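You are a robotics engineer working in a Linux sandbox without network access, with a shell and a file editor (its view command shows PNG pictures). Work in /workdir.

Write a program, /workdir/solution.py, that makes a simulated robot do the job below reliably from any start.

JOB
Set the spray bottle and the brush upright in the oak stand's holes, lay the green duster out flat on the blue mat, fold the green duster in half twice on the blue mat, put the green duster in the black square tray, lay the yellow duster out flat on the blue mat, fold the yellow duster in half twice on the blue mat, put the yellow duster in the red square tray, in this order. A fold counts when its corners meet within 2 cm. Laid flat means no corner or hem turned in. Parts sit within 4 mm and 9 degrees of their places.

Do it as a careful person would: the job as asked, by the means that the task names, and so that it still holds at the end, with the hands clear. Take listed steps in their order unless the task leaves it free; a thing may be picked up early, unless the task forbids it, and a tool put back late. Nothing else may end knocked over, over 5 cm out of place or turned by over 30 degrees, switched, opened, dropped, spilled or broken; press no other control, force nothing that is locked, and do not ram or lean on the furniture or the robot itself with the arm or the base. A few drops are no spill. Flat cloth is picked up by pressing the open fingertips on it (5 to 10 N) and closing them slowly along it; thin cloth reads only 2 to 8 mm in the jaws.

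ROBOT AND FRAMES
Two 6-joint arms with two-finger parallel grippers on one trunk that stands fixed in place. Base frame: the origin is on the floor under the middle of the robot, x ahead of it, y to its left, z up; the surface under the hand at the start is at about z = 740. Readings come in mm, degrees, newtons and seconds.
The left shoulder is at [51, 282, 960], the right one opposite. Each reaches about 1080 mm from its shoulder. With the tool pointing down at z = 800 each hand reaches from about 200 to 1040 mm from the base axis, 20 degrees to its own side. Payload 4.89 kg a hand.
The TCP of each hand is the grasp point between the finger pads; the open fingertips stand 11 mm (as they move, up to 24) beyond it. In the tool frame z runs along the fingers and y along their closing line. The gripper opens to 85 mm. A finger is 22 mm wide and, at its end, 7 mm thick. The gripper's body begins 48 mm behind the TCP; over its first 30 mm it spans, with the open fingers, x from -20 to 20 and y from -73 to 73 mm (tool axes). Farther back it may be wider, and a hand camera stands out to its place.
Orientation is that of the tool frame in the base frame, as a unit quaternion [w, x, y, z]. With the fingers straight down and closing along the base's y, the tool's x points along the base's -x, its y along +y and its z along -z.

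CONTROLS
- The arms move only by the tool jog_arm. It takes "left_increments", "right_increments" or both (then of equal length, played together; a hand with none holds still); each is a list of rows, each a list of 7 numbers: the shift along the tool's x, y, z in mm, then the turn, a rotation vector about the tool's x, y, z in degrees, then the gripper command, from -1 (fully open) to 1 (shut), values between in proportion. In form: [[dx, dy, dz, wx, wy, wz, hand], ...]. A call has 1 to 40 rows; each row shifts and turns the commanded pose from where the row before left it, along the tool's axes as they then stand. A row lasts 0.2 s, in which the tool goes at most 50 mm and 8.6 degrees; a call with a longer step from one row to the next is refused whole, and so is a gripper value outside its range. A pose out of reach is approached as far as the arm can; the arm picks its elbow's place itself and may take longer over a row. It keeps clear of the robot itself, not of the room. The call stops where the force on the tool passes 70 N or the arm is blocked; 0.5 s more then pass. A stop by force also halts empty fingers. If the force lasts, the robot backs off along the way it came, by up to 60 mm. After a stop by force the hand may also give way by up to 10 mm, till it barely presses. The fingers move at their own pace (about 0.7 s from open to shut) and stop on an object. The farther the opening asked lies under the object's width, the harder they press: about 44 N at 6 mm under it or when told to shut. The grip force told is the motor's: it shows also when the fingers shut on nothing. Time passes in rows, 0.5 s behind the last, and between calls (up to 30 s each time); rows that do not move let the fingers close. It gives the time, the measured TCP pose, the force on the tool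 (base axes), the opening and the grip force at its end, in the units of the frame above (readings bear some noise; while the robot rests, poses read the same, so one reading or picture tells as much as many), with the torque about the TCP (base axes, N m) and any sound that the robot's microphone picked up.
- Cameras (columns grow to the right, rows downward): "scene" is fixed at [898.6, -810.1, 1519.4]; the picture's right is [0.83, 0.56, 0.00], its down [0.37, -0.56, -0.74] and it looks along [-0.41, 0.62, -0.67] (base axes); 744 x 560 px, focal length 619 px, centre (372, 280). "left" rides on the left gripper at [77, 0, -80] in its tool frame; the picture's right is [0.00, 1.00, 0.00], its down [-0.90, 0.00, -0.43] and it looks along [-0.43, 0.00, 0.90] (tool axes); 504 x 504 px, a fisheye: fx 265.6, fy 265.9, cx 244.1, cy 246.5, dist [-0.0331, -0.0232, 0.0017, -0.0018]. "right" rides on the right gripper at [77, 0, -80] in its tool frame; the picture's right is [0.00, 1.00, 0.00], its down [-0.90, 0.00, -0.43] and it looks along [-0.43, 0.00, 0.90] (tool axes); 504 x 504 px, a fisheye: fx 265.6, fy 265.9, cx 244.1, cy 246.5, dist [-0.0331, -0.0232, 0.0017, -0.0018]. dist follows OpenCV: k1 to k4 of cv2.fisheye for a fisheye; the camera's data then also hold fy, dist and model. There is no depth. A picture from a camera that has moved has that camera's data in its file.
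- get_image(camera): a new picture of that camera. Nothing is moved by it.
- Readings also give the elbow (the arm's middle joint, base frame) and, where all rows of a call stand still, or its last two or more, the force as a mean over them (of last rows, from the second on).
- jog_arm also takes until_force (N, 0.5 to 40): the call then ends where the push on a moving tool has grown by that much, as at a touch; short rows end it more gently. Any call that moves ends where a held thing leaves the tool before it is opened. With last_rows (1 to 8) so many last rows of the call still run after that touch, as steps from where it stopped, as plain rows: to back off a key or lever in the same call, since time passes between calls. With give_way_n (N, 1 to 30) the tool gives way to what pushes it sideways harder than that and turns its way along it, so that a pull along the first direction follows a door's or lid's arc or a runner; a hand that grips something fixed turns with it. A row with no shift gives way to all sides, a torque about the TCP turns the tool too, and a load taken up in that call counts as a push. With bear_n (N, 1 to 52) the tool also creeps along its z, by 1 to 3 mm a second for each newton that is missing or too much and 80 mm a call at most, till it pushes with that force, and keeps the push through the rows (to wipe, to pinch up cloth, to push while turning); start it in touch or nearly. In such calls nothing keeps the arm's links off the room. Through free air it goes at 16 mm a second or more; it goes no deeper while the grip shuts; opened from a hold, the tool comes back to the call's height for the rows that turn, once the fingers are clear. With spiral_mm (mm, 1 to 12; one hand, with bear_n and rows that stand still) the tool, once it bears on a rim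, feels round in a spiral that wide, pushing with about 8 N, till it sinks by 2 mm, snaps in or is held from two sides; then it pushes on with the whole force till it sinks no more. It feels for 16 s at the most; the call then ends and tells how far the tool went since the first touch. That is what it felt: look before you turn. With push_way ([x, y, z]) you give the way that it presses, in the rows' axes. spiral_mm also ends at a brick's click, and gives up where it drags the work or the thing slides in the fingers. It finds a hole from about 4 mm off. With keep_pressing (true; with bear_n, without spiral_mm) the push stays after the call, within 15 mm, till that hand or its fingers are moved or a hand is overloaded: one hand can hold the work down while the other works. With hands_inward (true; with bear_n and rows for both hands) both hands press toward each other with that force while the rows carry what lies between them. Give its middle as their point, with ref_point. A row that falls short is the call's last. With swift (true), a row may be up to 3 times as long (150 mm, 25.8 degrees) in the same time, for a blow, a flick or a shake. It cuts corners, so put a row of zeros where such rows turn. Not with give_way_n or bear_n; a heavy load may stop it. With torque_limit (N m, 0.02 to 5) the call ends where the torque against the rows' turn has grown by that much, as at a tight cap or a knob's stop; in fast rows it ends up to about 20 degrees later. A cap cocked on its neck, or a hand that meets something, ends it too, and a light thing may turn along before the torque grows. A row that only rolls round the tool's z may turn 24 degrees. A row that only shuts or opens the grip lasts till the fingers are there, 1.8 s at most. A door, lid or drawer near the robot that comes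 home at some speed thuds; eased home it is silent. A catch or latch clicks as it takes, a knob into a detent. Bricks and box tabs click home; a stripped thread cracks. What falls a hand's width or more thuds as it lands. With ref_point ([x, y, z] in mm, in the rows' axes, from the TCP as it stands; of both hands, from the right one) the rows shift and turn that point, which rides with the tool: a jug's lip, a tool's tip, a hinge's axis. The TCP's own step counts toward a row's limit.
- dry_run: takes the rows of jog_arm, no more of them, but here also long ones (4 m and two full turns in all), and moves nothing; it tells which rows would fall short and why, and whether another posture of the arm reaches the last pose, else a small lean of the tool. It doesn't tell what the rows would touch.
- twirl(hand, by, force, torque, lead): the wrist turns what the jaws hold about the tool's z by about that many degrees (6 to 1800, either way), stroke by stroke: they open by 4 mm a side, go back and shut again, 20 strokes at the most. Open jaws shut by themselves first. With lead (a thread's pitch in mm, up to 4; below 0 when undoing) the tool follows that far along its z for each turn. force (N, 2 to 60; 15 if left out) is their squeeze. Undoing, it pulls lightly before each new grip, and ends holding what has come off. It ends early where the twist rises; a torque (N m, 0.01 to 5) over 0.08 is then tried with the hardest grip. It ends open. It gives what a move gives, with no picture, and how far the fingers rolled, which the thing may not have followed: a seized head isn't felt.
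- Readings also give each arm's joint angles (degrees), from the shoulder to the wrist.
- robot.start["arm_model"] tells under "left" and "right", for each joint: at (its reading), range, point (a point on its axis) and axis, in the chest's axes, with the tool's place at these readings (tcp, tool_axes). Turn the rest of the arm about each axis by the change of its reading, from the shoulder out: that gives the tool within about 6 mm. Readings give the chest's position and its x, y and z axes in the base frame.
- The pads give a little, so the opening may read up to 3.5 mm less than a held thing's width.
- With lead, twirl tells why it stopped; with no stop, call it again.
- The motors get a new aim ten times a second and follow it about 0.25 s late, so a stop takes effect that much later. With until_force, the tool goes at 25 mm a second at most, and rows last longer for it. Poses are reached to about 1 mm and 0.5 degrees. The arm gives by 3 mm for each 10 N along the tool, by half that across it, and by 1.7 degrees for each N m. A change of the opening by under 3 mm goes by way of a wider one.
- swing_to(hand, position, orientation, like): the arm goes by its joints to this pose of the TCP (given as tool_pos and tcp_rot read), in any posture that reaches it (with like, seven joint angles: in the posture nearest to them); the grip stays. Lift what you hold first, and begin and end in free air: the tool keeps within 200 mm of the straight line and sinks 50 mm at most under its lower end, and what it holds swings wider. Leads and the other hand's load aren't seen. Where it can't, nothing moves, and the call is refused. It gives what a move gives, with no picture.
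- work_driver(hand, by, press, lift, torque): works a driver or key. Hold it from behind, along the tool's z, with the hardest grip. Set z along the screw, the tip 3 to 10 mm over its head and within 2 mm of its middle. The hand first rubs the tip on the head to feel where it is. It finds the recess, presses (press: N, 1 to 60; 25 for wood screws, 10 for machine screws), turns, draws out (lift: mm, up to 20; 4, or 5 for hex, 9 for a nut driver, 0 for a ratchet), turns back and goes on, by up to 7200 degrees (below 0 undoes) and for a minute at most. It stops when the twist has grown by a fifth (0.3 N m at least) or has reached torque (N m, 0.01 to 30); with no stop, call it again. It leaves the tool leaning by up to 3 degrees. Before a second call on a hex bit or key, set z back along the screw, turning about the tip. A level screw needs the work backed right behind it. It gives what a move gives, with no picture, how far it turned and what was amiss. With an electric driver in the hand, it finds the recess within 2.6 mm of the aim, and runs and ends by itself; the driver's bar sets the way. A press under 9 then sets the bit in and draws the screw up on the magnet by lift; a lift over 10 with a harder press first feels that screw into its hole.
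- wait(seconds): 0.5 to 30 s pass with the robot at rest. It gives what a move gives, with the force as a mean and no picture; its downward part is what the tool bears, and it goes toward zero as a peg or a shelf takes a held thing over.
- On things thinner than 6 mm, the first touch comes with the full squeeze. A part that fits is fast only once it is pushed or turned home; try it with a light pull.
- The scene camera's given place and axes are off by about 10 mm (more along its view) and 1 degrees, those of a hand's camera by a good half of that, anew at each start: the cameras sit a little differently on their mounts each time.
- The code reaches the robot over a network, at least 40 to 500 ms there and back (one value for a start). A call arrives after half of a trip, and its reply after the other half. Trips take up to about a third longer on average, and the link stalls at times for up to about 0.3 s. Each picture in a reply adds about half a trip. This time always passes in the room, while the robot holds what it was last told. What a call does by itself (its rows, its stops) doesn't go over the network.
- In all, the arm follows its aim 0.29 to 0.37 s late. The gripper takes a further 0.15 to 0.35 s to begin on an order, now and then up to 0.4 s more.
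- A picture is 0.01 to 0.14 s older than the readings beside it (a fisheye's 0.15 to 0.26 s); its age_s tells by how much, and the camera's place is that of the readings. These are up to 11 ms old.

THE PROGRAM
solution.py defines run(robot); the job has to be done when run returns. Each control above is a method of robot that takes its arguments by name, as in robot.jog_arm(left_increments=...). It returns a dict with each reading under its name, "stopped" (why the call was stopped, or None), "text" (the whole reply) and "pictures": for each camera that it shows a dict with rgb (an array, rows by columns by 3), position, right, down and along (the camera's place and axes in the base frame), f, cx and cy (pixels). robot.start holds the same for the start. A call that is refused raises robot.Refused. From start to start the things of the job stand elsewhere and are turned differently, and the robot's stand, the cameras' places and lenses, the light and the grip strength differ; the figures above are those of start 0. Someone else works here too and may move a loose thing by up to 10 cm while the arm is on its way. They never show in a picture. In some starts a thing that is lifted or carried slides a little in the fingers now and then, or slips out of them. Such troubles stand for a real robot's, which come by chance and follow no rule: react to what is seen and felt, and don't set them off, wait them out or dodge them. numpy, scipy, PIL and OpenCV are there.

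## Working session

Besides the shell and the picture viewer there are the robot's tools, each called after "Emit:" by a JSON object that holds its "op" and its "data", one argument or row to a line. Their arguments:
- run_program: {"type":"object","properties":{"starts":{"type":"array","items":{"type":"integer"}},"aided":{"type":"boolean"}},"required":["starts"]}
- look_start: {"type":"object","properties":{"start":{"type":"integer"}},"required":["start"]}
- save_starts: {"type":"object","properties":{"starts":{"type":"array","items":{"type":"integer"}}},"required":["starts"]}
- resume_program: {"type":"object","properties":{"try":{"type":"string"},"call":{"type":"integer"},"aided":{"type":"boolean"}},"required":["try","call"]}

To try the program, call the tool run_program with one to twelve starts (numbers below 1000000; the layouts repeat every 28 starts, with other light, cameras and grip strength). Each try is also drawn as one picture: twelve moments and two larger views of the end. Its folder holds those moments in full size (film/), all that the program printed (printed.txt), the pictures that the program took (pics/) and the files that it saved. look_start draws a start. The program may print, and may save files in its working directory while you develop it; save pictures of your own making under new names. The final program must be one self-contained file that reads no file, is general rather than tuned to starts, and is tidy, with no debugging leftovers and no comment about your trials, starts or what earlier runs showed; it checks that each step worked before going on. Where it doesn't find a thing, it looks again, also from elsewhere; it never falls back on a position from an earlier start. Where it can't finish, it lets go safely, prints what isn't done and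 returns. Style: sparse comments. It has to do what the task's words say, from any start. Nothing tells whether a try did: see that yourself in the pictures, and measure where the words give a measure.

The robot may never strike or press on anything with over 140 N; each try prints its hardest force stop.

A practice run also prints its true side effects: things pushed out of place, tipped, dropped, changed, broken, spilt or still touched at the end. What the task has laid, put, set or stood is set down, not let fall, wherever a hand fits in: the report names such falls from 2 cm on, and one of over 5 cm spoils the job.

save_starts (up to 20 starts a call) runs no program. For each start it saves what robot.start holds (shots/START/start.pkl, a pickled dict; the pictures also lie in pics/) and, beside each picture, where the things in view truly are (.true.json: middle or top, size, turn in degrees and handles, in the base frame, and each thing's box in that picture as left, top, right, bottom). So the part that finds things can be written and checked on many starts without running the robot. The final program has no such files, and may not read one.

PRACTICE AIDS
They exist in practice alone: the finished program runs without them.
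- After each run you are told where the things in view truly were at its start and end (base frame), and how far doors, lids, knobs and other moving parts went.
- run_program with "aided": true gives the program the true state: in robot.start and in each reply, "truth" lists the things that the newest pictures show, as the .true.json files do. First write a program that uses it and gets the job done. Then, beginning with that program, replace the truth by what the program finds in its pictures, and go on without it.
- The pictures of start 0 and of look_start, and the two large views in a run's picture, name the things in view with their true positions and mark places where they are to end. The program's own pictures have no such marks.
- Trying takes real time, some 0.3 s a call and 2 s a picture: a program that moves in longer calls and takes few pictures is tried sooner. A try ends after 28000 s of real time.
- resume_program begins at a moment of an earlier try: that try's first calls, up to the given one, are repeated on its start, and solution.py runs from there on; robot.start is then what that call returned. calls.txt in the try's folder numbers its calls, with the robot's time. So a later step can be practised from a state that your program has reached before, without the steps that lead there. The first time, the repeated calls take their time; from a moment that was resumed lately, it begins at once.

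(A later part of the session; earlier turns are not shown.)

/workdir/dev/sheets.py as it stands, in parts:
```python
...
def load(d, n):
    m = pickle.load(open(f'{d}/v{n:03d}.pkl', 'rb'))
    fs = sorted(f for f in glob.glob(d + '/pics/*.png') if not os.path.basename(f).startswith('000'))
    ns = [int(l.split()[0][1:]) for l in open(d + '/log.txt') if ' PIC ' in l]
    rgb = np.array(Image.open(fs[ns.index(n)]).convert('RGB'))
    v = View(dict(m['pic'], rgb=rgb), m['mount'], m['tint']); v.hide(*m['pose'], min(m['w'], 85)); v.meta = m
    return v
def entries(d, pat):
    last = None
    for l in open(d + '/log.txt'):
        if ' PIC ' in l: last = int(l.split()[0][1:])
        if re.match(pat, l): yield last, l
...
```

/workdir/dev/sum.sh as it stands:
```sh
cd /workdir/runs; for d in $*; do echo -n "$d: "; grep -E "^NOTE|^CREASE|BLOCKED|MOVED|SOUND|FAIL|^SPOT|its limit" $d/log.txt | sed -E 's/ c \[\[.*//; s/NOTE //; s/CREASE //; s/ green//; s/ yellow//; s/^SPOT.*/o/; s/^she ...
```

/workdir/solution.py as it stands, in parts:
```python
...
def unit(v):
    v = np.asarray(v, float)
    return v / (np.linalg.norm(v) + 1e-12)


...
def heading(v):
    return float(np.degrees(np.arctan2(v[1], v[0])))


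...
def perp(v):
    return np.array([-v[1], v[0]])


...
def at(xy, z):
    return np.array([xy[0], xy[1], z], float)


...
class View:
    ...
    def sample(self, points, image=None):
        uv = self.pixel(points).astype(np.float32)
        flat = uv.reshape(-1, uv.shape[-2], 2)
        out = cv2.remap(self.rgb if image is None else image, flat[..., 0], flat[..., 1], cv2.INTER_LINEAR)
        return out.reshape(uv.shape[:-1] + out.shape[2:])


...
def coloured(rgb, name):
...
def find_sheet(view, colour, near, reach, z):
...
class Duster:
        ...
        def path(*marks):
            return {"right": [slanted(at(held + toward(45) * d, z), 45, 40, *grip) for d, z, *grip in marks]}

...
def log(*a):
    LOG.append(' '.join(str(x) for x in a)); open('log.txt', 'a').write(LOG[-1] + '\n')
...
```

```bash
cd /workdir/dev; sh sum.sh '058*'; python3 edge.py '058*'; python3 o3.py '058*' 12
```

```text
058_start102: s;s;e0.0t0 [-4 -4] [-1. -3.];e-2.7t0 [-5 -4] [ 1.8 -3. ];fold1;e0.0t0 [-3] [9.1];e3.6t0 [-2] [-1.9];fold2;pushed;stow;s;s;s;e0.0t0 [-4 -4] [8.5 9. ];e11.8t0 [-3 -3] [-2. -0.];fold1;e0.0t0 [-3] [2.8];fold2;pushed;stow;
058_start103: s;s;s;e0.0t0 [-5 -3] [-4.6 -3.8];e-5.7t0 [-5 -4] [-1.1 -2.5];fold1;e0.0t0 [-3] [-0.2];fold2;pushed;stow;s;MOVED;s;s;s;s;BLOCKED stopped in row 7 (right hand): the held thing left the tool; the commanded pose is now the measured one;fold1;s;s;e0.0t0 [-2 -4] [11.1 -3.1];e5.4t2 [-2 -4] [ 7.  -4.1];e6.7t2 [-2 -4] [ 4.1 -5.1];fold1;e0.0t0 [-5] [0.3];fold2;pushed;stow;
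058_start105: s;s;e0.0t0 [-12  -4] [ 1.2 -0. ];fold1;e0.0t0 [-3] [2.2];fold2;pushed;stow;s;MOVED;s;s;s;s;e0.0t0 [-2 -6] [6.9 1.4];e5.6t0 [ -2 -12] [3.4 0.5];fold1;e0.0t0 [-3] [6.];e2.4t0 [-2] [-3.4];fold2;pushed;stow;
058_start109: s;s;e0.0t0 [-5 -5] [ 0.5 -0.1];fold1;e0.0t0 [-4] [3.1];e1.2t0 [-4] [-0.9];fold2;pushed;stow;s;MOVED;s;s;s;e0.0t0 [-14   1] [ 1.6 -4.6];fold1;e0.0t0 [-6] [-1.4];fold2;pushed;stow;
058_start112: s;MOVED;s;s;s;e0.0t0 [-9 -2] [ 0.9 -2. ];fold1;e0.0t0 [1] [7.8];e3.1t0 [1] [5.3];e4.5t0 [1] [-0.7];fold2;pushed;stow;s;MOVED;s;s;s;s;s;s;e0.0t0 [-6 -3] [5.3 9.5];e10.0t-1 [-4 -3] [ 0.2 -0.7];fold1;e0.0t0 [-6] [6.];e2.4t0 [-5] [-2.9];fold2;pushed;stow;
058_start126: s;s;e0.0t0 [-9 -4] [3. 1.];fold1;e0.0t0 [-2] [4.3];e1.7t0 [-5] [1.5];fold2;pushed;stow;s;MOVED;s;s;s;s;e0.0t0 [-5 -5] [ 8. -0.];e5.4t2 [-6 -5] [ 2. -1.];fold1;e0.0t0 [-3] [5.9];e2.4t0 [-3] [5.4];e3.8t0 [-3] [4.9];e4.8t0 [-2] [2.9];fold2;pushed;stow;
058_start131: s;s;s;e0.0t0 [-5 -8] [8.8 2.7];e7.8t1 [ -4 -11] [ 0.7 -3.2];fold1;e0.0t0 [-7] [6.5];e2.6t0 [-6] [2.9];fold2;pushed;stow;s;MOVED;s;s;s;s;e0.0t0 [ -5 -10] [11.4  5.7];e11.5t0 [-4 -8] [-1.5 -9.7];e6.4t2 [-5 -9] [3.1 0.4];fold1;e0.0t0 [-5] [8.8];e3.5t0 [-5] [5.7];e5.1t0 [-5] [-0.2];fold2;pushed;stow;
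058_start47: s;s;e0.0t0 [-8 -2] [ 1.7 -1.8];fold1;e0.0t0 [-2] [2.7];fold2;pushed;stow;s;MOVED;s;s;s;s;s;s;e0.0t0 [-1 -5] [4.3 5.6];e6.7t0 [-1 -3] [0.2 0.1];fold1;e0.0t0 [-4] [2.2];fold2;pushed;stow;
[635, -5] 12 leftnear [15 25 42] leftfar [29 32 37] afterfold [19 20 24 25 32 32] rightnear [36 53 62] near [27 37 44]
[635, 45] 4 leftnear [23 37 38] leftfar [43 44 47] afterfold [26 38 42 43] rightnear [41 42 56] near [30 40 43]
```

View /workdir/v/m.png

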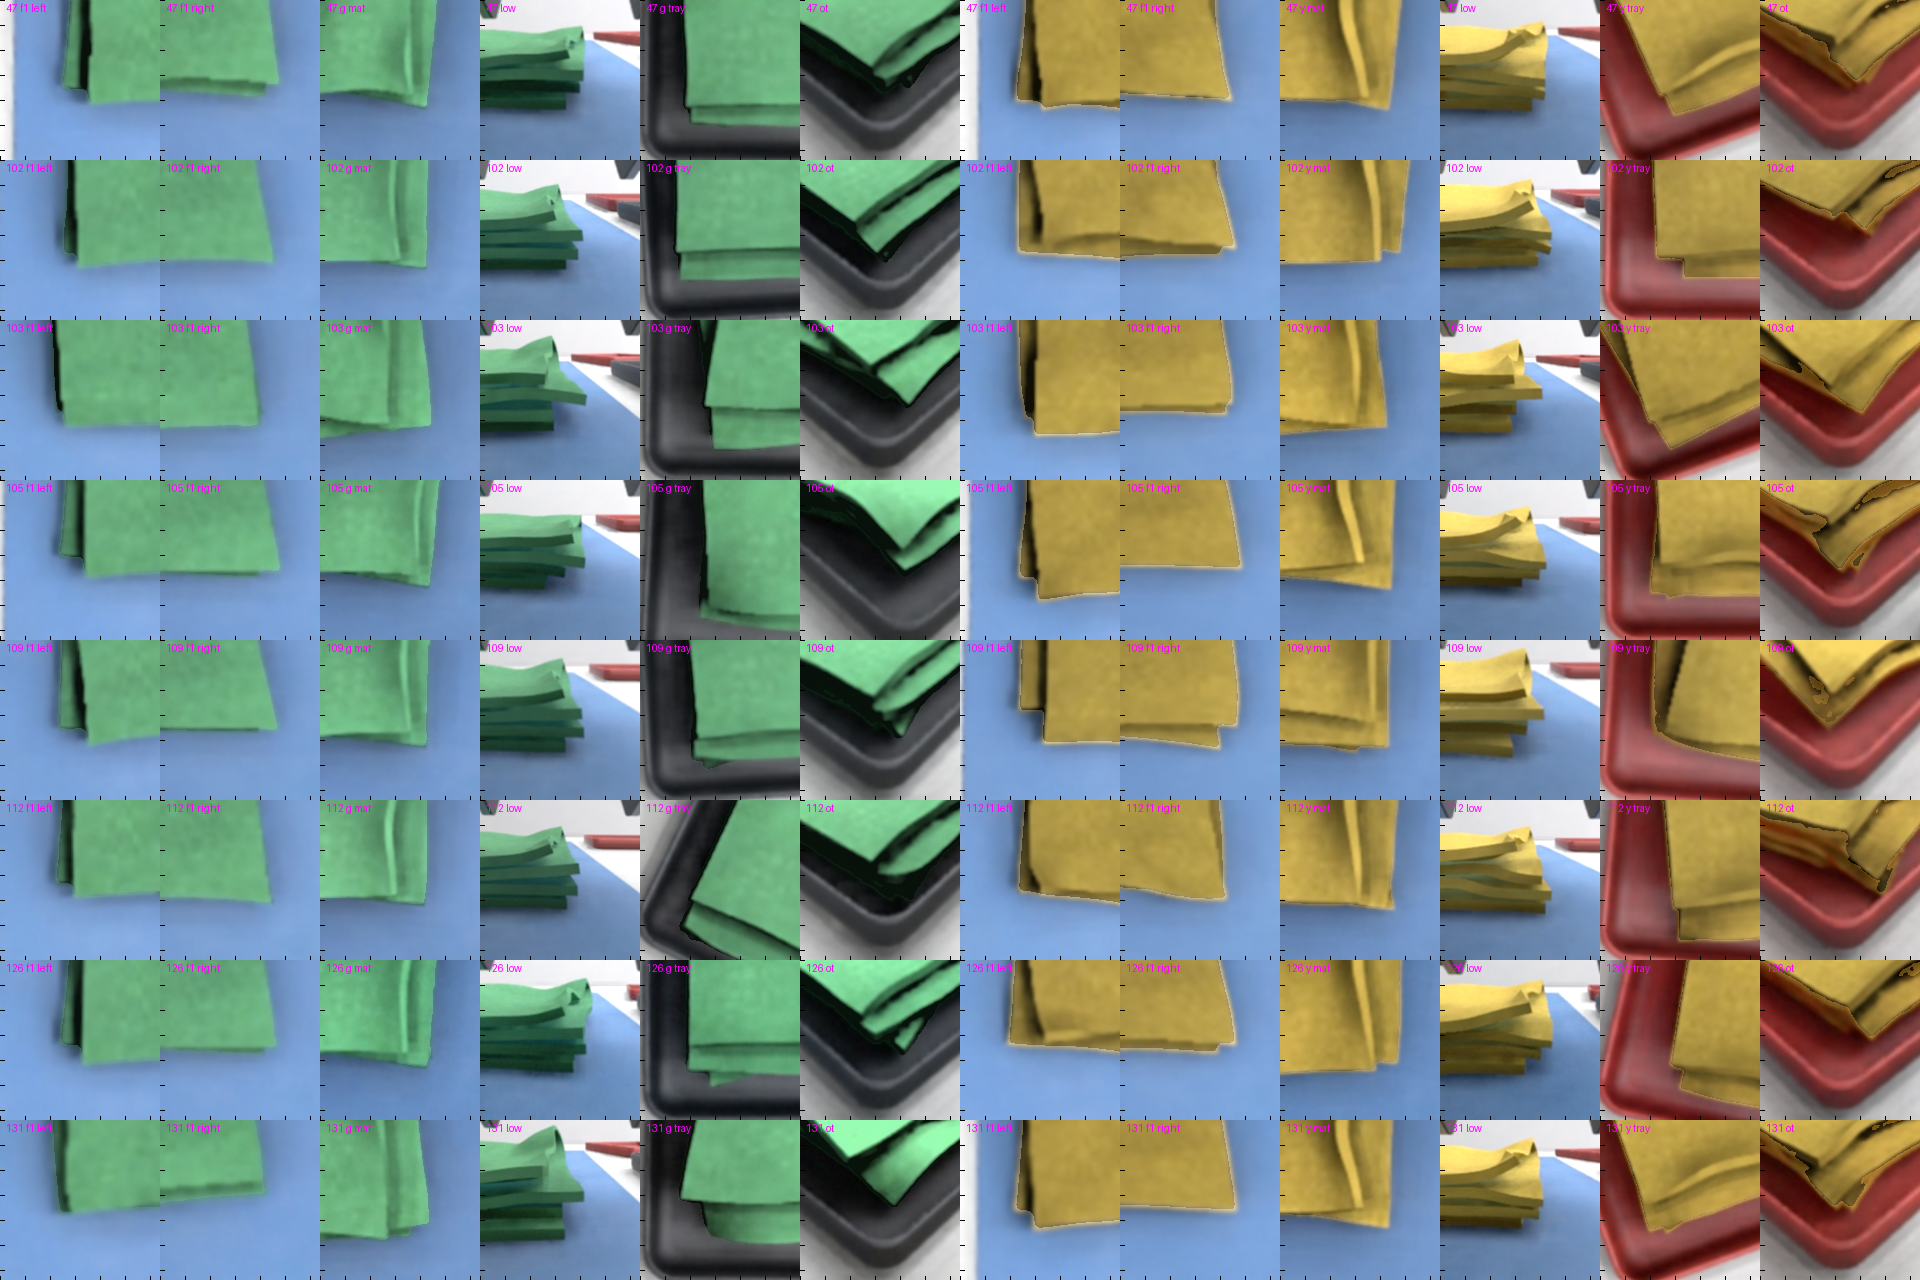

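```bash
cd /workdir/runs; for d in 058*; do echo $d; grep -E "^NOTE" $d/log.txt | grep -B1 -A3 "fold1" | grep -v "^--" | grep -v pushed| cut -c6-170; done
```

```text
058_start102
sheet green c [[472, -123], [727, -124], [727, 132], [471, 138]] sides [255.  256.  255.6 260.5] size [263. 265.] area 65739 dent 7.7 blunt 17 shear -3 None
fold1 green c [[474, -129], [601, -123], [599, 145], [471, 131]] sides [127.1 268.  128.8 260. ] size [131.1 275.1] area 33247 dent 5.5 blunt 18 shear 9 None
fold2 green c [[470, -126], [599, -132], [599, 1], [465, 6]] sides [129.7 133.  134.1 131.6] size [135. 142.] area 17324 dent 2.7 blunt 20 shear -8 None
stow green c [[455, -346], [592, -340], [591, -209], [456, -218]] sides [137.1 131.5 135.3 128.5] size [141.3 140.9] area 18365 dent 2.9 blunt 25 shear 7 None
sheet yellow c [[469, -123], [721, -127], [723, 126], [468, 133]] sides [252.5 253.  255.1 256.5] size [265.2 265.1] area 65506 dent 6.6 blunt 19 shear -5 None
fold1 yellow c [[477, -129], [598, -126], [601, 144], [475, 130]] sides [121.  270.  126.8 259. ] size [136. 275.] area 33627 dent 8.2 blunt 17 shear 9 None
fold2 yellow c [[463, -116], [592, -139], [599, -6], [465, 8]] sides [131.1 133.7 134.9 123.5] size [142.4 140.1] area 17510 dent 3.3 blunt 24 shear -14 None
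stow yellow c [[655, -350], [791, -350], [789, -218], [663, -218]] sides [136.  132.5 126.  132.8] size [142. 139.] area 18250 dent 1.3 blunt 24 shear 3 None
058_start103
sheet green c [[470, -137], [727, -129], [714, 132], [456, 121]] sides [257.1 261.8 257.8 258.4] size [264.9 270.6] area 66401 dent 8.9 blunt 16 shear -4 None
fold1 green c [[471, -137], [597, -130], [582, 142], [457, 118]] sides [125.7 272.9 127.3 255.4] size [134.9 278.1] area 33996 dent 4.5 blunt 21 shear 8 None
fold2 green c [[472, -143], [598, -144], [587, -9], [459, -15]] sides [125.5 134.9 128.6 129.2] size [138.2 142.3] area 17676 dent 6.8 blunt 29 shear -9 None
stow green c [[469, -353], [600, -355], [601, -222], [468, -233]] sides [131.5 132.5 132.9 120.5] size [144. 140.] area 18349 dent 5.2 blunt 33 shear 4 None
sheet yellow c [[461, -105], [715, -120], [727, 132], [474, 153]] sides [255.  252.8 253.9 258.3] size [263.8 267.2] area 65920 dent 5.7 blunt 20 shear -6 None
fold1 yellow c [[487, -101], [736, -80], [716, 157], [469, 152]] sides [249.8 238.4 246.8 253.7] size [259.7 257.9] area 62766 dent 5.0 blunt 21 shear -7 None
sheet yellow c [[487, -103], [739, -82], [718, 159], [468, 154]] sides [252.8 241.9 250.7 257.2] size [263.1 261.6] area 64659 dent 5.0 blunt 21 shear -7 None
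sheet yellow c [[472, -128], [729, -121], [726, 132], [470, 131]] sides [257.1 253.  256.  259. ] size [260.7 266.4] area 65382 dent 5.5 blunt 15 shear 1 None
fold1 yellow c [[482, -132], [604, -125], [592, 144], [467, 127]] sides [122.2 269.7 126.7 259.4] size [132.5 276.7] area 33370 dent 5.8 blunt 22 shear 6 None
fold2 yellow c [[473, -130], [596, -136], [594, 0], [470, 4]] sides [123.1 136.  123.7 133.4] size [132. 145.] area 17100 dent 7.9 blunt 28 shear -7 None
stow yellow c [[769, -365], [891, -312], [847, -198], [725, -254]] sides [133.  122.2 134.6 119. ] size [141.6 137.2] area 17603 dent 6.0 blunt 31 shear 6 None
058_start105
sheet green c [[464, -120], [720, -125], [727, 133], [468, 141]] sides [256.  258.6 259.1 261.5] size [266.8 266.5] area 66443 dent 7.0 blunt 18 shear -1 None
fold1 green c [[469, -127], [591, -123], [601, 142], [472, 131]] sides [121.6 265.2 129.5 258.5] size [131.6 276. ] area 33024 dent 4.6 blunt 23 shear 11 None
fold2 green c [[456, -126], [577, -144], [592, -7], [463, 7]] sides [122.  138.  129.9 133.2] size [135.  143.6] area 17352 dent 6.3 blunt 22 shear -6 None
stow green c [[468, -374], [611, -377], [614, -243], [478, -252]] sides [143.  134.  136.8 121.9] size [147.1 142.7] area 18791 dent 2.9 blunt 23 shear 10 None
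sheet yellow c [[454, -114], [710, -128], [720, 128], [463, 144]] sides [256.4 255.7 257.  258.2] size [264.9 268.6] area 65931 dent 8.2 blunt 18 shear -6 None
fold1 yellow c [[461, -121], [588, -116], [586, 151], [458, 139]] sides [127.1 267.  129.  260.5] size [130.1 274.2] area 33072 dent 5.4 blunt 18 shear 7 None
fold2 yellow c [[455, -117], [584, -127], [587, 5], [454, 14]] sides [129.4 132.5 132.8 131. ] size [134.4 140.4] area 17192 dent 4.4 blunt 21 shear -9 None
stow yellow c [[660, -351], [794, -350], [795, -222], [664, -225]] sides [134.  128.  131.  126.1] size [137. 135.] area 17475 dent 1.5 blunt 24 shear 5 None
058_start109
sheet green c [[472, -127], [729, -127], [730, 133], [471, 135]] sides [257.  260.  259.5 261.5] size [266. 266.] area 66405 dent 7.0 blunt 16 shear -1 None
fold1 green c [[478, -134], [602, -124], [600, 143], [475, 128]] sides [124.4 266.5 125.8 262. ] size [131.5 277.1] area 33137 dent 5.2 blunt 23 shear 11 None
fold2 green c [[470, -123], [598, -134], [600, -3], [469, 7]] sides [128.5 131.  131.4 130. ] size [135.2 140.4] area 16940 dent 3.3 blunt 21 shear -10 None
stow green c [[444, -397], [578, -387], [573, -255], [440, -267]] sides [134.4 132.1 133.5 130.1] size [139.7 141.3] area 18171 dent 2.7 blunt 25 shear 6 None
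sheet yellow c [[460, -120], [717, -122], [724, 134], [467, 141]] sides [257.  255.6 256.6 261.1] size [261.4 268.3] area 65735 dent 6.5 blunt 16 shear 2 None
fold1 yellow c [[469, -126], [588, -124], [599, 143], [469, 130]] sides [119.  267.7 131.2 256. ] size [134.1 279. ] area 33763 dent 2.9 blunt 28 shear 10 None
fold2 yellow c [[458, -117], [586, -135], [590, 0], [473, 16]] sides [129.2 134.4 118.2 134.3] size [141.2 138.6] area 17347 dent 5.9 blunt 28 shear -8 None
stow yellow c [[691, -345], [824, -358], [828, -231], [718, -226]] sides [133.4 127.9 110.5 122.5] size [139.4 138.8] area 17127 dent 2.0 blunt 37 shear 7 None
058_start112
sheet green c [[470, -82], [724, -87], [729, 170], [472, 176]] sides [254.  257.  257.1 258. ] size [265.1 265.4] area 65906 dent 7.4 blunt 18 shear -2 None
fold1 green c [[471, -87], [597, -83], [604, 181], [477, 171]] sides [125.5 264.1 127.4 257.6] size [132.9 273.6] area 33028 dent 4.5 blunt 21 shear 10 None
fold2 green c [[466, -88], [595, -94], [595, 38], [463, 45]] sides [129.1 131.5 132.7 133. ] size [134.2 140.1] area 17281 dent 2.3 blunt 21 shear -8 None
stow green c [[421, -299], [543, -351], [599, -231], [475, -180]] sides [133.  132.1 133.8 130.7] size [141.5 138.8] area 18274 dent 2.8 blunt 24 shear 4 None
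sheet yellow c [[457, -67], [712, -85], [724, 170], [472, 190]] sides [255.6 255.3 252.8 257.4] size [264.2 268.8] area 65340 dent 7.9 blunt 19 shear -6 None
fold1 yellow c [[458, -74], [584, -76], [603, 193], [478, 187]] sides [126.  269.7 125.3 261.8] size [133.9 278.3] area 33050 dent 10.1 blunt 18 shear 11 None
fold2 yellow c [[459, -63], [587, -77], [591, 53], [460, 65]] sides [128.8 130.1 132.1 128.5] size [135.2 140.4] area 17158 dent 1.7 blunt 22 shear -11 None
stow yellow c [[693, -307], [824, -291], [819, -164], [697, -169]] sides [132.  127.1 121.6 138.6] size [136.3 140.6] area 17546 dent 3.1 blunt 33 shear 10 None
058_start126
sheet green c [[467, -81], [721, -89], [731, 166], [475, 179]] sides [254.1 255.2 256.3 260.1] size [263.8 264.3] area 65519 dent 6.9 blunt 16 shear -2 None
fold1 green c [[474, -87], [597, -84], [605, 180], [477, 170]] sides [122.5 263.6 128.4 257. ] size [131.6 273.5] area 32833 dent 4.2 blunt 23 shear 10 None
fold2 green c [[463, -74], [589, -90], [599, 39], [469, 55]] sides [127.1 129.3 130.5 128.6] size [133.9 138.2] area 16733 dent 3.3 blunt 20 shear -9 None
stow green c [[472, -291], [608, -289], [606, -156], [474, -162]] sides [135.5 133.5 132.1 129. ] size [140.1 138.4] area 18296 dent 0.7 blunt 25 shear 4 None
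sheet yellow c [[467, -82], [721, -84], [721, 169], [466, 175]] sides [254.5 253.  255.1 257.5] size [263.7 264.6] area 65126 dent 8.0 blunt 18 shear -4 None
fold1 yellow c [[476, -87], [598, -80], [599, 187], [476, 175]] sides [122.2 267.  124.  262.5] size [133. 277.] area 33200 dent 5.2 blunt 19 shear 9 None
fold2 yellow c [[473, -81], [600, -89], [594, 44], [463, 48]] sides [127.3 133.1 131.1 129.4] size [138. 139.] area 17526 dent 0.8 blunt 27 shear -14 None
stow yellow c [[677, -314], [814, -335], [839, -207], [713, -187]] sides [138.6 130.6 127.4 132.6] size [142.7 141.7] area 18263 dent 3.0 blunt 27 shear 11 None
058_start131
sheet green c [[471, -136], [727, -127], [713, 129], [459, 121]] sides [255.7 255.9 254.1 257.3] size [261.  267.7] area 65433 dent 7.1 blunt 19 shear -4 None
fold1 green c [[486, -137], [608, -128], [586, 141], [465, 117]] sides [122.1 269.9 123.4 255.4] size [130.3 274.3] area 32986 dent 4.3 blunt 22 shear 6 None
fold2 green c [[483, -136], [606, -133], [596, -4], [471, -2]] sides [122.5 128.9 125.  134.5] size [135.3 137.5] area 17031 dent 3.1 blunt 28 shear -9 None
stow green c [[470, -346], [601, -345], [596, -216], [484, -211]] sides [130.5 129.6 112.6 135.2] size [138. 139.] area 17648 dent 3.8 blunt 27 shear 2 None
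sheet yellow c [[455, -112], [711, -126], [721, 129], [465, 147]] sides [256.4 255.2 256.6 259.2] size [265.3 269.1] area 65770 dent 8.6 blunt 18 shear -6 None
fold1 yellow c [[462, -118], [588, -115], [592, 154], [464, 143]] sides [125.5 269.  127.9 261. ] size [130.2 277.7] area 33189 dent 5.0 blunt 21 shear 8 None
fold2 yellow c [[456, -111], [585, -121], [589, 10], [456, 20]] sides [129.4 131.1 133.4 131. ] size [135.4 139.4] area 17199 dent 4.0 blunt 21 shear -8 None
stow yellow c [[769, -369], [894, -326], [852, -202], [731, -248]] sides [131.9 130.1 128.9 126.9] size [137.6 136.1] area 17561 dent 2.3 blunt 25 shear 4 None
058_start47
sheet green c [[470, -114], [726, -126], [740, 130], [484, 146]] sides [255.8 255.9 256.5 260.4] size [265.8 264.4] area 65380 dent 8.4 blunt 16 shear 0 None
fold1 green c [[479, -122], [599, -120], [613, 145], [487, 138]] sides [120.5 265.8 125.7 259.6] size [133.1 275. ] area 33158 dent 4.3 blunt 23 shear 10 None
fold2 green c [[467, -119], [592, -137], [603, -2], [471, 11]] sides [126.2 135.4 132.8 130. ] size [136.9 140.9] area 17237 dent 3.9 blunt 21 shear -8 None
stow green c [[467, -350], [605, -346], [604, -211], [471, -222]] sides [137.5 135.  133.5 127.5] size [142.7 141.9] area 18432 dent 2.8 blunt 22 shear 9 None
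sheet yellow c [[464, -111], [719, -123], [728, 131], [475, 148]] sides [255.8 254.2 253.6 258.8] size [263.8 267.5] area 65487 dent 7.1 blunt 18 shear -5 None
fold1 yellow c [[467, -114], [592, -116], [601, 154], [474, 144]] sides [124.5 269.7 127.4 258.1] size [133.  274.4] area 33067 dent 7.6 blunt 19 shear 8 None
fold2 yellow c [[460, -107], [585, -126], [595, 8], [463, 22]] sides [126.5 134.4 132.5 128.6] size [137.  140.8] area 17276 dent 2.8 blunt 20 shear -10 None
stow yellow c [[775, -375], [897, -320], [845, -199], [732, -252]] sides [134.  131.1 124.9 130.3] size [140.4 137.7] area 17881 dent 2.1 blunt 29 shear 8 None
```

```bash
cd /workdir/dev; cat lat.py sheets.py; head -c 1500 f1g.py; for r in 048 049 050 053 055 056; do grep -hE "^STAGGER|middle = \(c\[0\]" $(ls -d ../runs/${r}_*|head -1)/solution.py | cut -c1-130; done
```

```text
from sheets import *
G={'036':{38:(8,11),39:(6,13),40:(16,6),41:(6,7),42:(18,16),43:(8,11),44:(11,7),45:(20,11)},
'037':{38:(6,10),39:(10,8),40:(2,12),42:(7,7),44:(8,14),45:(7,8)},
'038':{28:(17,12),31:(9,15),33:(17,11),35:(11,8),39:(14,13),40:(24,7),43:(8,5),45:(20,14)},
'039':{28:(17,27),33:(13,10),35:(8,10),40:(16,7),43:(12,15),45:(15,9)}}
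def side(v,col,corner,onward,outward,lo,hi,z=746):
    ch=Chart(v,corner-onward*60,130,z,0.5); rim=np.vstack(ch.shapes(tidy(ch.mask(col),2,6)))
    ahead,out=(rim-corner)@onward,(rim-corner)@outward
    hem=np.percentile(ahead[(out>-22)&(abs(ahead)<40)],95)
    m=out[(ahead>hem+lo)&(ahead<hem+hi)&(abs(out)<22)]
    return np.percentile(m,75) if len(m) else np.nan
rows=[]
for r in G:
  for s in G[r]:
    d=f'/workdir/runs/{r}_start{s}'; rec={}
    for n,l in entries(d,r'NOTE sheet|SHOT out2|#\d+ PIC \w+ crease.*fold_first|CREASE|NOTE fold1|#\d+ PIC \w+ scoop.*fold_first'):
        if l.startswith('NOTE sheet'):
            col=l.split()[2]; c=np.array(eval(re.search(r' c (\[\[.*?\]\])', l).group(1)),float); R=rec[col]=dict(c=c,shear=float(l.split('shear')[1].split()[0]),n0=n)
        elif l.startswith('NOTE'): R['f1']=n
        elif l[0]=='#': R[('c' if 'crease' in l else 's')+l.split()[2]]=n
        elif l[0]=='S': R['o'+l.split()[2]]=n
        elif 'f1' not in R: R['cr']=l
    for k,col in enumerate(('green','yellow')):
        R=rec[col]; sh=find_sheet(load(d,R['n0']),col,R['c'].mean(0),420,745); c=sh.corners; near=unit(c[3]-c[0]); far=unit(c[2]-c[1]); on=perp(near); o={}
        for h,cn,cf in (('left',c[3],c[2]),('right',c[0],c[1])):
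            v=load(d,R['c'+h]); o['h'+h]=side(v,col,cn,on,near*SIDE[h],-10,-3); p,Q=v.meta['pose']; o['t'+h]=((p+Q[:,2]*24)[:2]-cn)@near*SIDE[h]
            o['r'+h]=side(load(d,R['o'+h]),col,cn,on,near*SIDE[h],-22,-5,748)
            o['f'+h]=side(load(d,R['s'+h]),col,cf,-perp(far),far*SIDE[h],-22,-5)
        m=[float(x) for x in re.findall(r'\[(.*?)\]',R['cr'])[1].split()]
        rows.append([G[r][s][k],k,R['shear'],m[0]-m[1],sh.sides[3]-sh.sides[1]]+[o[a+h] for a in 'fhtr' for h in HANDS])
        print(r,s,col[0],' '.join(f'{x:5.1f}' for x in rows[-1]))
np.save('lat.npy',rows)
import sys, glob, pickle, os, re
from PIL import Image, ImageDraw
exec(open('/workdir/dev/p1_base.py').read() + open('/workdir/dev/p2_vision.py').read())
def load(d, n):
    m = pickle.load(open(f'{d}/v{n:03d}.pkl', 'rb'))
    fs = sorted(f for f in glob.glob(d + '/pics/*.png') if not os.path.basename(f).startswith('000'))
    ns = [int(l.split()[0][1:]) for l in open(d + '/log.txt') if ' PIC ' in l]
    rgb = np.array(Image.open(fs[ns.index(n)]).convert('RGB'))
    v = View(dict(m['pic'], rgb=rgb), m['mount'], m['tint']); v.hide(*m['pose'], min(m['w'], 85)); v.meta = m
    return v
def entries(d, pat):
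    last = None
    for l in open(d + '/log.txt'):
        if ' PIC ' in l: last = int(l.split()[0][1:])
        if re.match(pat, l): yield last, l
def tile(ims, cols, out='m'):
    S = ims[0].size; M = Image.new('RGB', (S[0] * cols, S[1] * ((len(ims) + cols - 1) // cols)))
    for i, im in enumerate(ims): M.paste(im, (S[0] * (i % cols), S[1] * (i // cols)))
    M.save(f'/workdir/v/{out}.png')
if __name__ == '__main__':
    # sheets.py runs pattern reach z cols [size]
    ims = []; reach, z, cols = map(int, sys.argv[3:6]); S = int(sys.argv[6]) if len(sys.argv) > 6 else 310
    for d in sorted(glob.glob('/workdir/runs/' + sys.argv[1])):
        for n, l in entries(d, sys.argv[2]):
            v = load(d, n)
            if l.startswith('PEEK'):
                xy = np.array([float(x) for x in re.findall(r'\[(.*?)\]', l)[0].split()]); u = v.pixel(at(xy, 755)).astype(int)
                im = Image.fromarray(np.uint8(np.clip(v.rgb * 330, 0, 255))).crop((u[0] - reach, u[1] - reach, u[0] + reach, u[1] + reach)).resize((S, S), Image.LANCZOS)
            else:
                c = np.array(eval(re.search(r' c (\[\[.*?\]\])', l).group(1))).mean(0)
                ch = Chart(v, c, reach, z, 2 * reach / S); im = Image.fromarray(np.uint8(np.clip(ch.rgb * 300, 0, 255))[:S, :S].transpose(1, 0, 2)[::-1, ::-1].copy())
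            ImageDraw.Draw(im).text((3, 3), f'{d.split("_")[-1]} #{n} ' + ' '.join(l.split()[1:3]), fill=(255, 0, 255)); ims.append(im)
    tile(ims, cols)
from sheets import *
exec(open('obl.py').read().split('for d in')[0].split('import json')[1])
S=200; A=[];B=[]
for s in sys.argv[2:]:
    d=glob.glob(f'/workdir/runs/{sys.argv[1]}_start{s}')[0]
    for n,l in entries(d,'NOTE sheet yellow|SHOT out2 left|NOTE fold1 yellow'):
        if l.startswith('NOTE sheet'): c=np.array(eval(re.search(r' c (\[\[.*?\]\])', l).group(1)))[3]
        elif l[0]=='S': a=n
        else: b=n
    for n,L in ((a,A),(b,B)):
        v=load(d,n); g=Chart(v,c+[8,-8],25,745,50/S).rgb[:S,:S]; im=Image.fromarray(np.uint8((g/np.percentile(g,97)).clip(0,1)**0.8*255).transpose(1,0,2)[::-1,::-1].copy()); D=ImageDraw.Draw(im)
        for i in range(0,S,20): D.line((i,S-4,i,S),fill='black')
        D.text((3,3),s+' '+str(((at(c,745)-v.pos)[:2]/(v.pos[2]-745)).round(2)),fill='red'); L.append(im)
tile(A+B,len(A))
        middle = (c[0] + c[3]) / 2 - near * (P['bias'][self.colour] + min(0, 1 - sheet.shear))
        middle = (c[0] + c[3]) / 2 - near * (P['bias'][self.colour] + min(0, 1 - sheet.shear))
        middle = (c[0] + c[3]) / 2 - near * (P['bias'][self.colour] + min(0, 1 - sheet.shear))
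        middle = (c[0] + c[3]) / 2 - near * (P['bias'][self.colour] + min(0, 1 - sheet.shear))
STAGGER = {"green": 6.5, "yellow": 10.0}  # the first fold's shift to the right; the second fold's bend takes it up
        middle = (c[0] + c[3]) / 2 - near * (STAGGER[self.colour] + min(0, 1 - sheet.shear))
STAGGER = {"green": 6.5, "yellow": 8.5}  # the first fold's shift to the right; the second fold's bend takes it up
        middle = (c[0] + c[3]) / 2 - near * (STAGGER[self.colour] + min(0, 1 - sheet.shear))
```

```bash
cd /workdir/dev; for r in 048 049 050 053; do grep -hoE "bias.{0,50}" $(ls -d ../runs/${r}_*|head -1)/solution.py | grep -v self; done; cat > stag.py <<'X'
from sheets import *
def stagger(v,col,corner,on,out):
    a=np.arange(-28,-11,1.0); o=np.arange(-30,18,0.5)
    pts=at(corner,746)+a[:,None,None]*at(on,0)+o[None,:,None]*at(out,0)
    g=v.sample(pts); blue=coloured(g,'blue'); res=[]
    for row,b in zip(g,blue):
        if not b.any(): continue
        e=np.argmax(b&(np.arange(len(b))>20)); val=row[:,1]
        gr=(val[:-3]-val[3:])[:e-1]; k=np.argmax(gr>0.6*gr.max()); res.append((o[e]-o[k]-1.5,o[e],o[k]+1.5))
    return np.median(res,0)
rows=[]
for d in sorted(sum([glob.glob('/workdir/runs/'+p) for p in sys.argv[1:]],[])):
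    if not os.path.exists(d+'/log.txt'): continue
    for n,l in entries(d,r'NOTE sheet|SHOT out2 left|CREASE|NOTE fold1|PINCH'):
        if l.startswith('NOTE sheet'): n0=n; col=l.split()[2]; cr=[]; st=None
        elif l[0]=='P': pin=eval(l[6:])
        elif l[0]=='C': cr.append(l)
        elif l[0]=='S':
            v=load(d,n0); sh=find_sheet(v,col,v.pos[:2]+[60,0],420,745); c=sh.corners; near=unit(c[3]-c[0])
            st=stagger(load(d,n),col,c[3],perp(near),near)
            sl=[float(x) for x in re.findall(r'\[(.*?)\]',cr[-1])[0].split()]; m=[float(x) for x in re.findall(r'\[(.*?)\]',cr[-1])[1].split()]
            tw=float(re.search(r't(\S+)',cr[-1]).group(1))
            row=[int(d.split('/')[-1][:3]),int(d.split('start')[1]),col=='yellow',*st,sh.shear,sh.yaw,heading(near)-90,sl[0]-sl[1],m[0]-m[1],tw,sh.sides[3]-sh.sides[1],len(cr),sh.sides[3]]
        elif st is not None:
            s3=[float(x) for x in re.search(r'sides \[(.*?)\]',l).group(1).split()][3]; rows.append(row+[s3]); st=None
np.save('stag.npy',np.array(rows,float))
X
python3 stag.py '049*' '050*' '053*' '054*' '055*' '056*' '058*'; python3 - <<'X'
import numpy as np
np.set_printoptions(precision=1,suppress=True,linewidth=200)
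A=np.load('/workdir/dev/stag.npy'); A=A[np.isfinite(A).all(1)]
names='run start y st outer upper shear yaw nyaw dslide dlen tw dsides ncr s3 s3f'.split()
for y in (0,1):
    B=A[A[:,2]==y]; print('colour',y,len(B),'stagger',np.percentile(B[:,3],[0,5,25,50,75,95,100]))
    print({n:round(float(np.corrcoef(B[:,3],B[:,i])[0,1]),2) for i,n in enumerate(names) if i>3})
    print(B[np.argsort(B[:,3])][[0,1,2,3,4,-3,-2,-1]])
X
```

```text
bias=dict(green=7.5, yellow=9.5), arc1=102.5, tilt1=30
bias=dict(green=6.5, yellow=8), arc1=102.5, tilt1=30, 
bias=dict(green=6.5, yellow=8), arc1=102.5, tilt1=30, 
bias=dict(green=6.5, yellow=8), arc1=102.5, tilt1=30, Traceback (most recent call last):
  File "/workdir/dev/stag.py", line 19, in <module>
    v=load(d,n0); sh=find_sheet(v,col,v.pos[:2]+[60,0],420,745); c=sh.corners; near=unit(c[3]-c[0])
  File "/workdir/dev/sheets.py", line 8, in load
    rgb = np.array(Image.open(fs[ns.index(n)]).convert('RGB'))
                              ~~^^^^^^^^^^^^^
IndexError: list index out of range
Traceback (most recent call last):
  File "<stdin>", line 3, in <module>
FileNotFoundError: [Errno 2] No such file or directory: '/workdir/dev/stag.npy'
```

```bash
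cd /workdir/runs; for d in 049* 050* 053* 054* 055* 056* 058*; do echo -n "$d:$(ls $d/pics/*.png 2>/dev/null | wc -l)/$(grep -c ' PIC ' $d/log.txt) "; done
```

```text
049_start46:0/88 049_start49:0/99 049_start50:0/94 049_start52:0/104 049_start55:0/113 049_start65:0/99 050_start58:0/98 050_start62:0/114 050_start64:0/119 050_start66:0/97 050_start67:0/91 050_start69:0/133 050_start70:0/107 050_start71:0/100 050_start72:0/97 050_start75:0/114 053_start100:102/99 053_start101:103/100 053_start102:110/107 053_start103:130/127 053_start104:104/101 053_start105:114/111 053_start106:122/119 053_start107:97/94 053_start108:114/111 053_start109:110/107 054_start110:113/110 054_start111:102/99 055_start112:114/111 055_start113:100/97 055_start114:105/102 055_start115:97/94 055_start116:93/90 055_start117:116/113 055_start118:106/103 055_start119:98/95 055_start120:100/97 055_start121:97/94 055_start122:105/102 055_start123:109/106 056_start100:69/66 056_start104:67/64 056_start106:67/64 056_start111:99/96 056_start113:83/80 056_start116:76/73 056_start120:72/69 056_start123:75/72 058_start102:71/68 058_start103:96/93 058_start105:75/72 058_start109:70/67 058_start112:100/97 058_start126:83/80 058_start131:91/88 058_start47:91/88 
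```

```bash
cd /workdir/dev; python3 stag.py '053*' '054*' '055*' '056*' '058*'; cat > stag2.py <<'X'
import numpy as np
np.set_printoptions(precision=1,suppress=True,linewidth=200)
A=np.load('/workdir/dev/stag.npy'); A=A[np.isfinite(A).all(1)]
names='run start y st outer upper shear yaw nyaw dslide dlen tw dsides ncr s3 s3f'.split()
for y in (0,1):
    B=A[A[:,2]==y]; print('colour',y,len(B),'stagger',np.percentile(B[:,3],[0,5,25,50,75,95,100]))
    print({n:round(float(np.corrcoef(B[:,3],B[:,i])[0,1]),2) for i,n in enumerate(names) if i>3})
    print(names); print(B[np.argsort(B[:,3])])
X
python3 stag2.py
```

```text
colour 0 40 stagger [ 3.5  5.5 10.  11.5 12.6 14.5 15.5]
{'outer': -0.17, 'upper': -0.9, 'shear': 0.48, 'yaw': -0.31, 'nyaw': -0.4, 'dslide': -0.3, 'dlen': 0.19, 'tw': -0.17, 'dsides': 0.14, 'ncr': -0.49, 's3': 0.23, 's3f': 0.44}
['run', 'start', 'y', 'st', 'outer', 'upper', 'shear', 'yaw', 'nyaw', 'dslide', 'dlen', 'tw', 'dsides', 'ncr', 's3', 's3f']
[[ 58.  103.    0.    3.5   3.    0.   -3.9   1.8   3.1  -1.    1.4   0.   -3.5   2.  258.4 255.4]
 [ 56.  111.    0.    4.5   1.5  -3.   -5.5  -0.5   0.9  -5.   -1.9   0.    3.    1.  255.  254.5]
 [ 58.  102.    0.    5.5  -0.5  -6.   -4.   -0.2   0.2  -1.    4.8   0.    4.5   2.  260.  260. ]
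 [ 58.  131.    0.    5.5   2.5  -3.   -3.4   2.1   2.7   7.    3.9   1.    1.    2.  257.3 255.4]
 [ 58.  112.    0.    7.    2.   -5.   -2.   -1.4  -0.7  -7.    2.9   0.   -0.    1.  258.  257.6]
 [ 56.  120.    0.    7.5  -1.   -8.5  -2.5  -0.5  -0.2  -2.    1.    0.    3.    1.  262.  258. ]
 [ 58.  126.    0.    9.    1.   -8.   -1.1  -1.6  -1.9  -5.    2.    0.    5.    1.  259.6 257. ]
 [ 56.  100.    0.    9.5  -1.5 -11.   -2.1  -1.1  -0.9  -3.   -2.1   0.    4.9   1.  263.  260.3]
 [ 55.  116.    0.   10.   -2.  -12.   -4.   -0.5   0.   -6.    3.    0.    4.    1.  261.  259. ]
 [ 56.  116.    0.   10.    1.5  -8.5  -3.   -0.2  -0.1  -6.    3.    0.    3.    1.  261.5 258. ]
 [ 58.  105.    0.   10.    0.5  -9.5  -0.6  -1.1  -0.9  -8.    1.2   0.    1.9   1.  262.  258.5]
 [ 53.  109.    0.   10.   -1.  -11.   -3.    0.    0.   -5.    4.    0.    3.5   1.  262.  259. ]
 [ 56.  113.    0.   10.5   7.   -3.5  -4.6   1.4   2.8  -7.   -0.3   2.    3.7   2.  256.8 257.3]
 [ 56.  106.    0.   10.5   1.   -9.5  -1.5  -0.5  -0.3  -2.    1.9   0.    3.    1.  260.5 262. ]
 [ 56.  123.    0.   10.5   1.5  -9.   -2.   -0.7  -0.4  -6.    0.9   0.    1.    1.  261.  263. ]
 [ 53.  102.    0.   10.5  -0.5 -11.   -4.    0.2   0.9  -1.    2.3   0.    4.    1.  260.  262. ]
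 [ 58.   47.    0.   11.    1.  -10.    0.4  -2.6  -3.   -6.    3.5   0.    4.5   1.  259.9 259.6]
 [ 58.  109.    0.   11.    1.  -10.   -1.5   0.    0.4   0.    0.6   0.    2.    1.  262.  262. ]
 [ 56.  104.    0.   11.    1.5  -9.5  -1.5  -0.9  -0.2  -7.    1.    0.   -0.    1.  261.  267. ]
 [ 53.  103.    0.   11.5  -1.  -12.5  -2.2  -3.3  -3.1   3.    8.2   0.    1.    1.  259.4 258.6]
 [ 55.  117.    0.   11.5   1.  -10.5  -1.5  -0.7  -0.3 -11.    3.    0.    0.5   1.  259.5 261. ]
 [ 54.  111.    0.   12.    0.5 -11.5   1.1  -1.6  -1.8  -5.    5.5   0.    0.5   2.  257.1 257. ]
 [ 55.  115.    0.   12.    1.  -11.    0.5  -0.7  -0.3  -7.    0.    0.   -0.5   1.  260.5 261.4]
 [ 53.  108.    0.   12.    1.  -11.   -1.5  -0.5  -0.3  -6.    1.9   0.   -1.5   1.  258.5 260.5]
 [ 55.  118.    0.   12.    0.  -12.5  -2.6  -1.4  -1.1  -4.    3.3   0.    3.5   1.  262.  263.2]
 [ 55.  114.    0.   12.   -0.5 -12.5  -1.5  -0.7  -0.5   1.   -1.    0.    3.    1.  261.5 258. ]
 [ 53.  101.    0.   12.5   1.5 -11.   -1.    0.    0.1  -8.    1.6   0.    1.5   1.  258.5 261.1]
 [ 53.  106.    0.   12.5  -0.5 -13.   -1.1  -1.2  -1.    1.    4.4   0.    2.    1.  258.5 258.5]
 [ 54.  110.    0.   12.5  -0.5 -13.   -0.4  -3.8  -4.   -5.    1.6   0.    5.    1.  261.6 260.9]
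 [ 55.  112.    0.   12.5   1.  -11.5  -3.5  -0.7  -0.1  -6.    3.5   0.    2.    1.  258.5 259.5]
 [ 53.  100.    0.   13.   -1.  -14.   -2.   -0.5  -0.3   2.   -1.    0.    4.5   1.  262.5 260.8]
 [ 53.  105.    0.   13.   -1.  -14.   -2.5  -0.5  -0.3  -8.    2.9   0.    6.    1.  261.5 260. ]
 [ 55.  122.    0.   13.    1.5 -11.5  -2.5   0.    0.6  -7.    3.1   0.   -1.    1.  257.5 258.5]
 [ 53.  107.    0.   13.5  -0.5 -14.   -1.6  -1.1  -1.   -6.    2.7   0.   -0.5   1.  259.5 258.7]
 [ 55.  119.    0.   14.    1.5 -12.5  -2.5  -0.5  -0.2  -9.    3.    0.    2.5   1.  260.  257.5]
 [ 53.  104.    0.   14.5  -0.5 -15.   -0.6  -1.1  -1.1  -8.    3.2   0.    3.    1.  262.  262. ]
 [ 55.  120.    0.   14.5   1.5 -13.   -2.5  -1.2  -0.9 -10.    2.7   0.    4.    1.  261.  261.5]
 [ 55.  123.    0.   14.5   2.  -12.5  -1.5  -0.5  -0.2   0.    2.4   0.    3.    1.  261.  265.5]
 [ 55.  121.    0.   15.    0.  -15.   -2.    0.    0.5  -8.    1.6   0.    2.    1.  261.5 267. ]
 [ 55.  113.    0.   15.5   1.  -14.5  -1.5   0.   -0.2  -1.    5.9   0.    3.    1.  256.  254.5]]
colour 1 40 stagger [ 2.   5.   8.  11.  13.  15.5 16.5]
{'outer': 0.37, 'upper': -0.9, 'shear': -0.03, 'yaw': -0.0, 'nyaw': 0.1, 'dslide': -0.22, 'dlen': 0.01, 'tw': -0.41, 'dsides': 0.49, 'ncr': -0.18, 's3': -0.27, 's3f': -0.33}
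['run', 'start', 'y', 'st', 'outer', 'upper', 'shear', 'yaw', 'nyaw', 'dslide', 'dlen', 'tw', 'dsides', 'ncr', 's3', 's3f']
[[ 56.  120.    1.    2.    3.    1.    1.    1.1   0.9  -6.    6.4   7.    1.    3.  260.  258.5]
 [ 56.  123.    1.    4.    2.5  -1.5  -6.    0.    0.1   0.    1.1   2.    0.5   2.  257.5 260. ]
 [ 58.  112.    1.    5.    2.   -3.   -4.6  -3.   -3.7  -1.    0.9  -1.    3.7   2.  258.  261.8]
 [ 53.  100.    1.    6.   -0.5  -6.5  -6.   -0.2  -0.6   4.   -0.6   0.    0.    1.  258.5 262. ]
 [ 58.  105.    1.    6.    1.   -5.   -5.5  -2.3  -2.   10.    2.9   0.    1.    2.  258.2 260.5]
 [ 53.  104.    1.    6.    0.5  -5.5  -6.5  -0.2  -0.4   6.    0.8   0.    0.    1.  257.  259. ]
 [ 58.  131.    1.    7.    2.   -5.   -6.   -2.3  -2.3   4.    2.7   2.    5.    3.  259.7 261. ]
 [ 56.  106.    1.    7.5   4.   -3.5  -4.5  -0.7   0.2  -2.    0.    0.    3.5   2.  254.  256. ]
 [ 58.  103.    1.    7.5   2.5  -5.    1.5   0.7   0.6   2.    9.2   2.    5.5   3.  258.5 259.4]
 [ 56.  116.    1.    8.    2.   -6.    3.    0.2   0.2 -13.    5.1   0.    0.    1.  259.  258.6]
 [ 58.   47.    1.    8.    2.5  -5.5  -5.1  -2.1  -2.6   2.    0.1   0.    3.1   2.  257.8 258.1]
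 [ 53.  106.    1.    9.    2.5  -6.5  -0.   -0.7  -1.1   1.    6.9   4.    4.    2.  259.  256.5]
 [ 53.  109.    1.    9.    0.5  -8.5  -7.5   0.    0.4   1.    0.1   0.    1.    1.  259.  260. ]
 [ 54.  110.    1.    9.5   2.5  -7.   -4.5  -0.9  -0.6   1.    2.8   0.    5.    2.  257.5 255.5]
 [ 53.  103.    1.    9.5   1.5  -7.5  -6.1  -1.8  -2.1   4.    4.3   0.    2.6   1.  259.7 259.5]
 [ 56.  111.    1.   10.    3.5  -6.5  -3.   -3.2  -2.5   1.    4.2   0.    4.3   2.  256.2 259.5]
 [ 55.  115.    1.   10.5   3.5  -7.   -2.5   0.    0.    0.    0.    0.    7.    3.  257.  259.5]
 [ 56.  104.    1.   10.5   1.   -9.   -4.    0.    0.3   1.   -1.    0.    9.    2.  257.5 255.8]
 [ 58.  102.    1.   11.    2.   -9.5  -4.5  -0.7   0.2   0.   -2.    0.    4.5   2.  257.  259. ]
 [ 56.  100.    1.   11.    3.   -8.   -6.   -3.2  -2.6   1.   -3.9   0.    6.4   2.  256.8 258.3]
 [ 55.  114.    1.   11.    1.5  -9.5  -4.5  -1.6  -1.2   1.   -1.6  -1.    5.4   2.  258.6 253.6]
 [ 53.  108.    1.   11.    2.   -9.   -7.5   0.    0.   -1.    1.7   0.    2.    2.  259.  261. ]
 [ 56.  113.    1.   11.5   6.   -5.5  -8.   -0.5  -0.8  -6.    2.8   0.    0.    1.  257.5 260.6]
 [ 55.  117.    1.   11.5   2.5  -9.   -7.    0.    0.1   3.   -0.9   0.    6.    2.  258.5 257. ]
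 [ 58.  126.    1.   12.    5.   -7.   -4.   -0.2   0.2  -1.    3.    2.    4.    2.  257.  262.5]
 [ 58.  109.    1.   12.    2.  -10.    2.   -1.1  -1.3 -15.    6.2   0.    5.5   1.  261.1 256. ]
 [ 53.  102.    1.   12.    6.   -6.   -3.   -0.7  -0.3  -4.    6.8   2.    3.5   2.  256.5 257. ]
 [ 53.  101.    1.   12.    4.5  -7.5  -4.    0.2   0.8   0.   -0.8   0.    5.    2.  256.5 261.1]
 [ 53.  105.    1.   12.5   0.5 -12.    2.    0.8   0.6  -8.    2.2   0.    0.5   1.  259.5 260.3]
 [ 55.  116.    1.   13.    2.5 -10.   -4.6  -2.9  -2.    0.    5.8   0.    1.8   1.  255.2 257. ]
 [ 54.  111.    1.   13.    3.  -10.5  -4.    0.    0.4   1.   -0.9   0.    5.    2.  257.  258.1]
 [ 53.  107.    1.   13.    4.5  -8.5  -3.5  -1.5  -1.8   1.    5.7   0.    3.1   1.  258.1 258. ]
 [ 55.  118.    1.   13.    0.5 -12.5  -6.5  -0.7  -0.8  -2.    6.7   0.    2.    1.  259.5 259. ]
 [ 55.  113.    1.   14.    4.  -10.   -4.5  -1.6  -1.6  -9.    4.6   0.    4.5   1.  258.1 258.6]
 [ 55.  112.    1.   14.    3.  -11.   -5.5   0.    0.   -1.    6.    0.    4.5   1.  259.  255.1]
 [ 55.  123.    1.   14.5   5.  -10.   -3.1  -2.   -1.3  -1.    4.1   1.    1.9   2.  256.1 258. ]
 [ 55.  122.    1.   15.    4.  -11.   -2.5   0.2   0.3  -1.    1.9   0.    6.5   3.  256.5 256.2]
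 [ 55.  121.    1.   15.5   4.  -11.5  -3.    0.    0.    0.    0.    0.    6.5   2.  256.  255.1]
 [ 55.  120.    1.   15.5   3.5 -12.   -3.5  -1.2  -1.   -2.    6.9   0.    7.    2.  256.5 255.2]
 [ 55.  119.    1.   16.5   2.  -14.5  -5.   -0.2   0.    0.   -2.1   0.    9.    2.  257.  261. ]]
```

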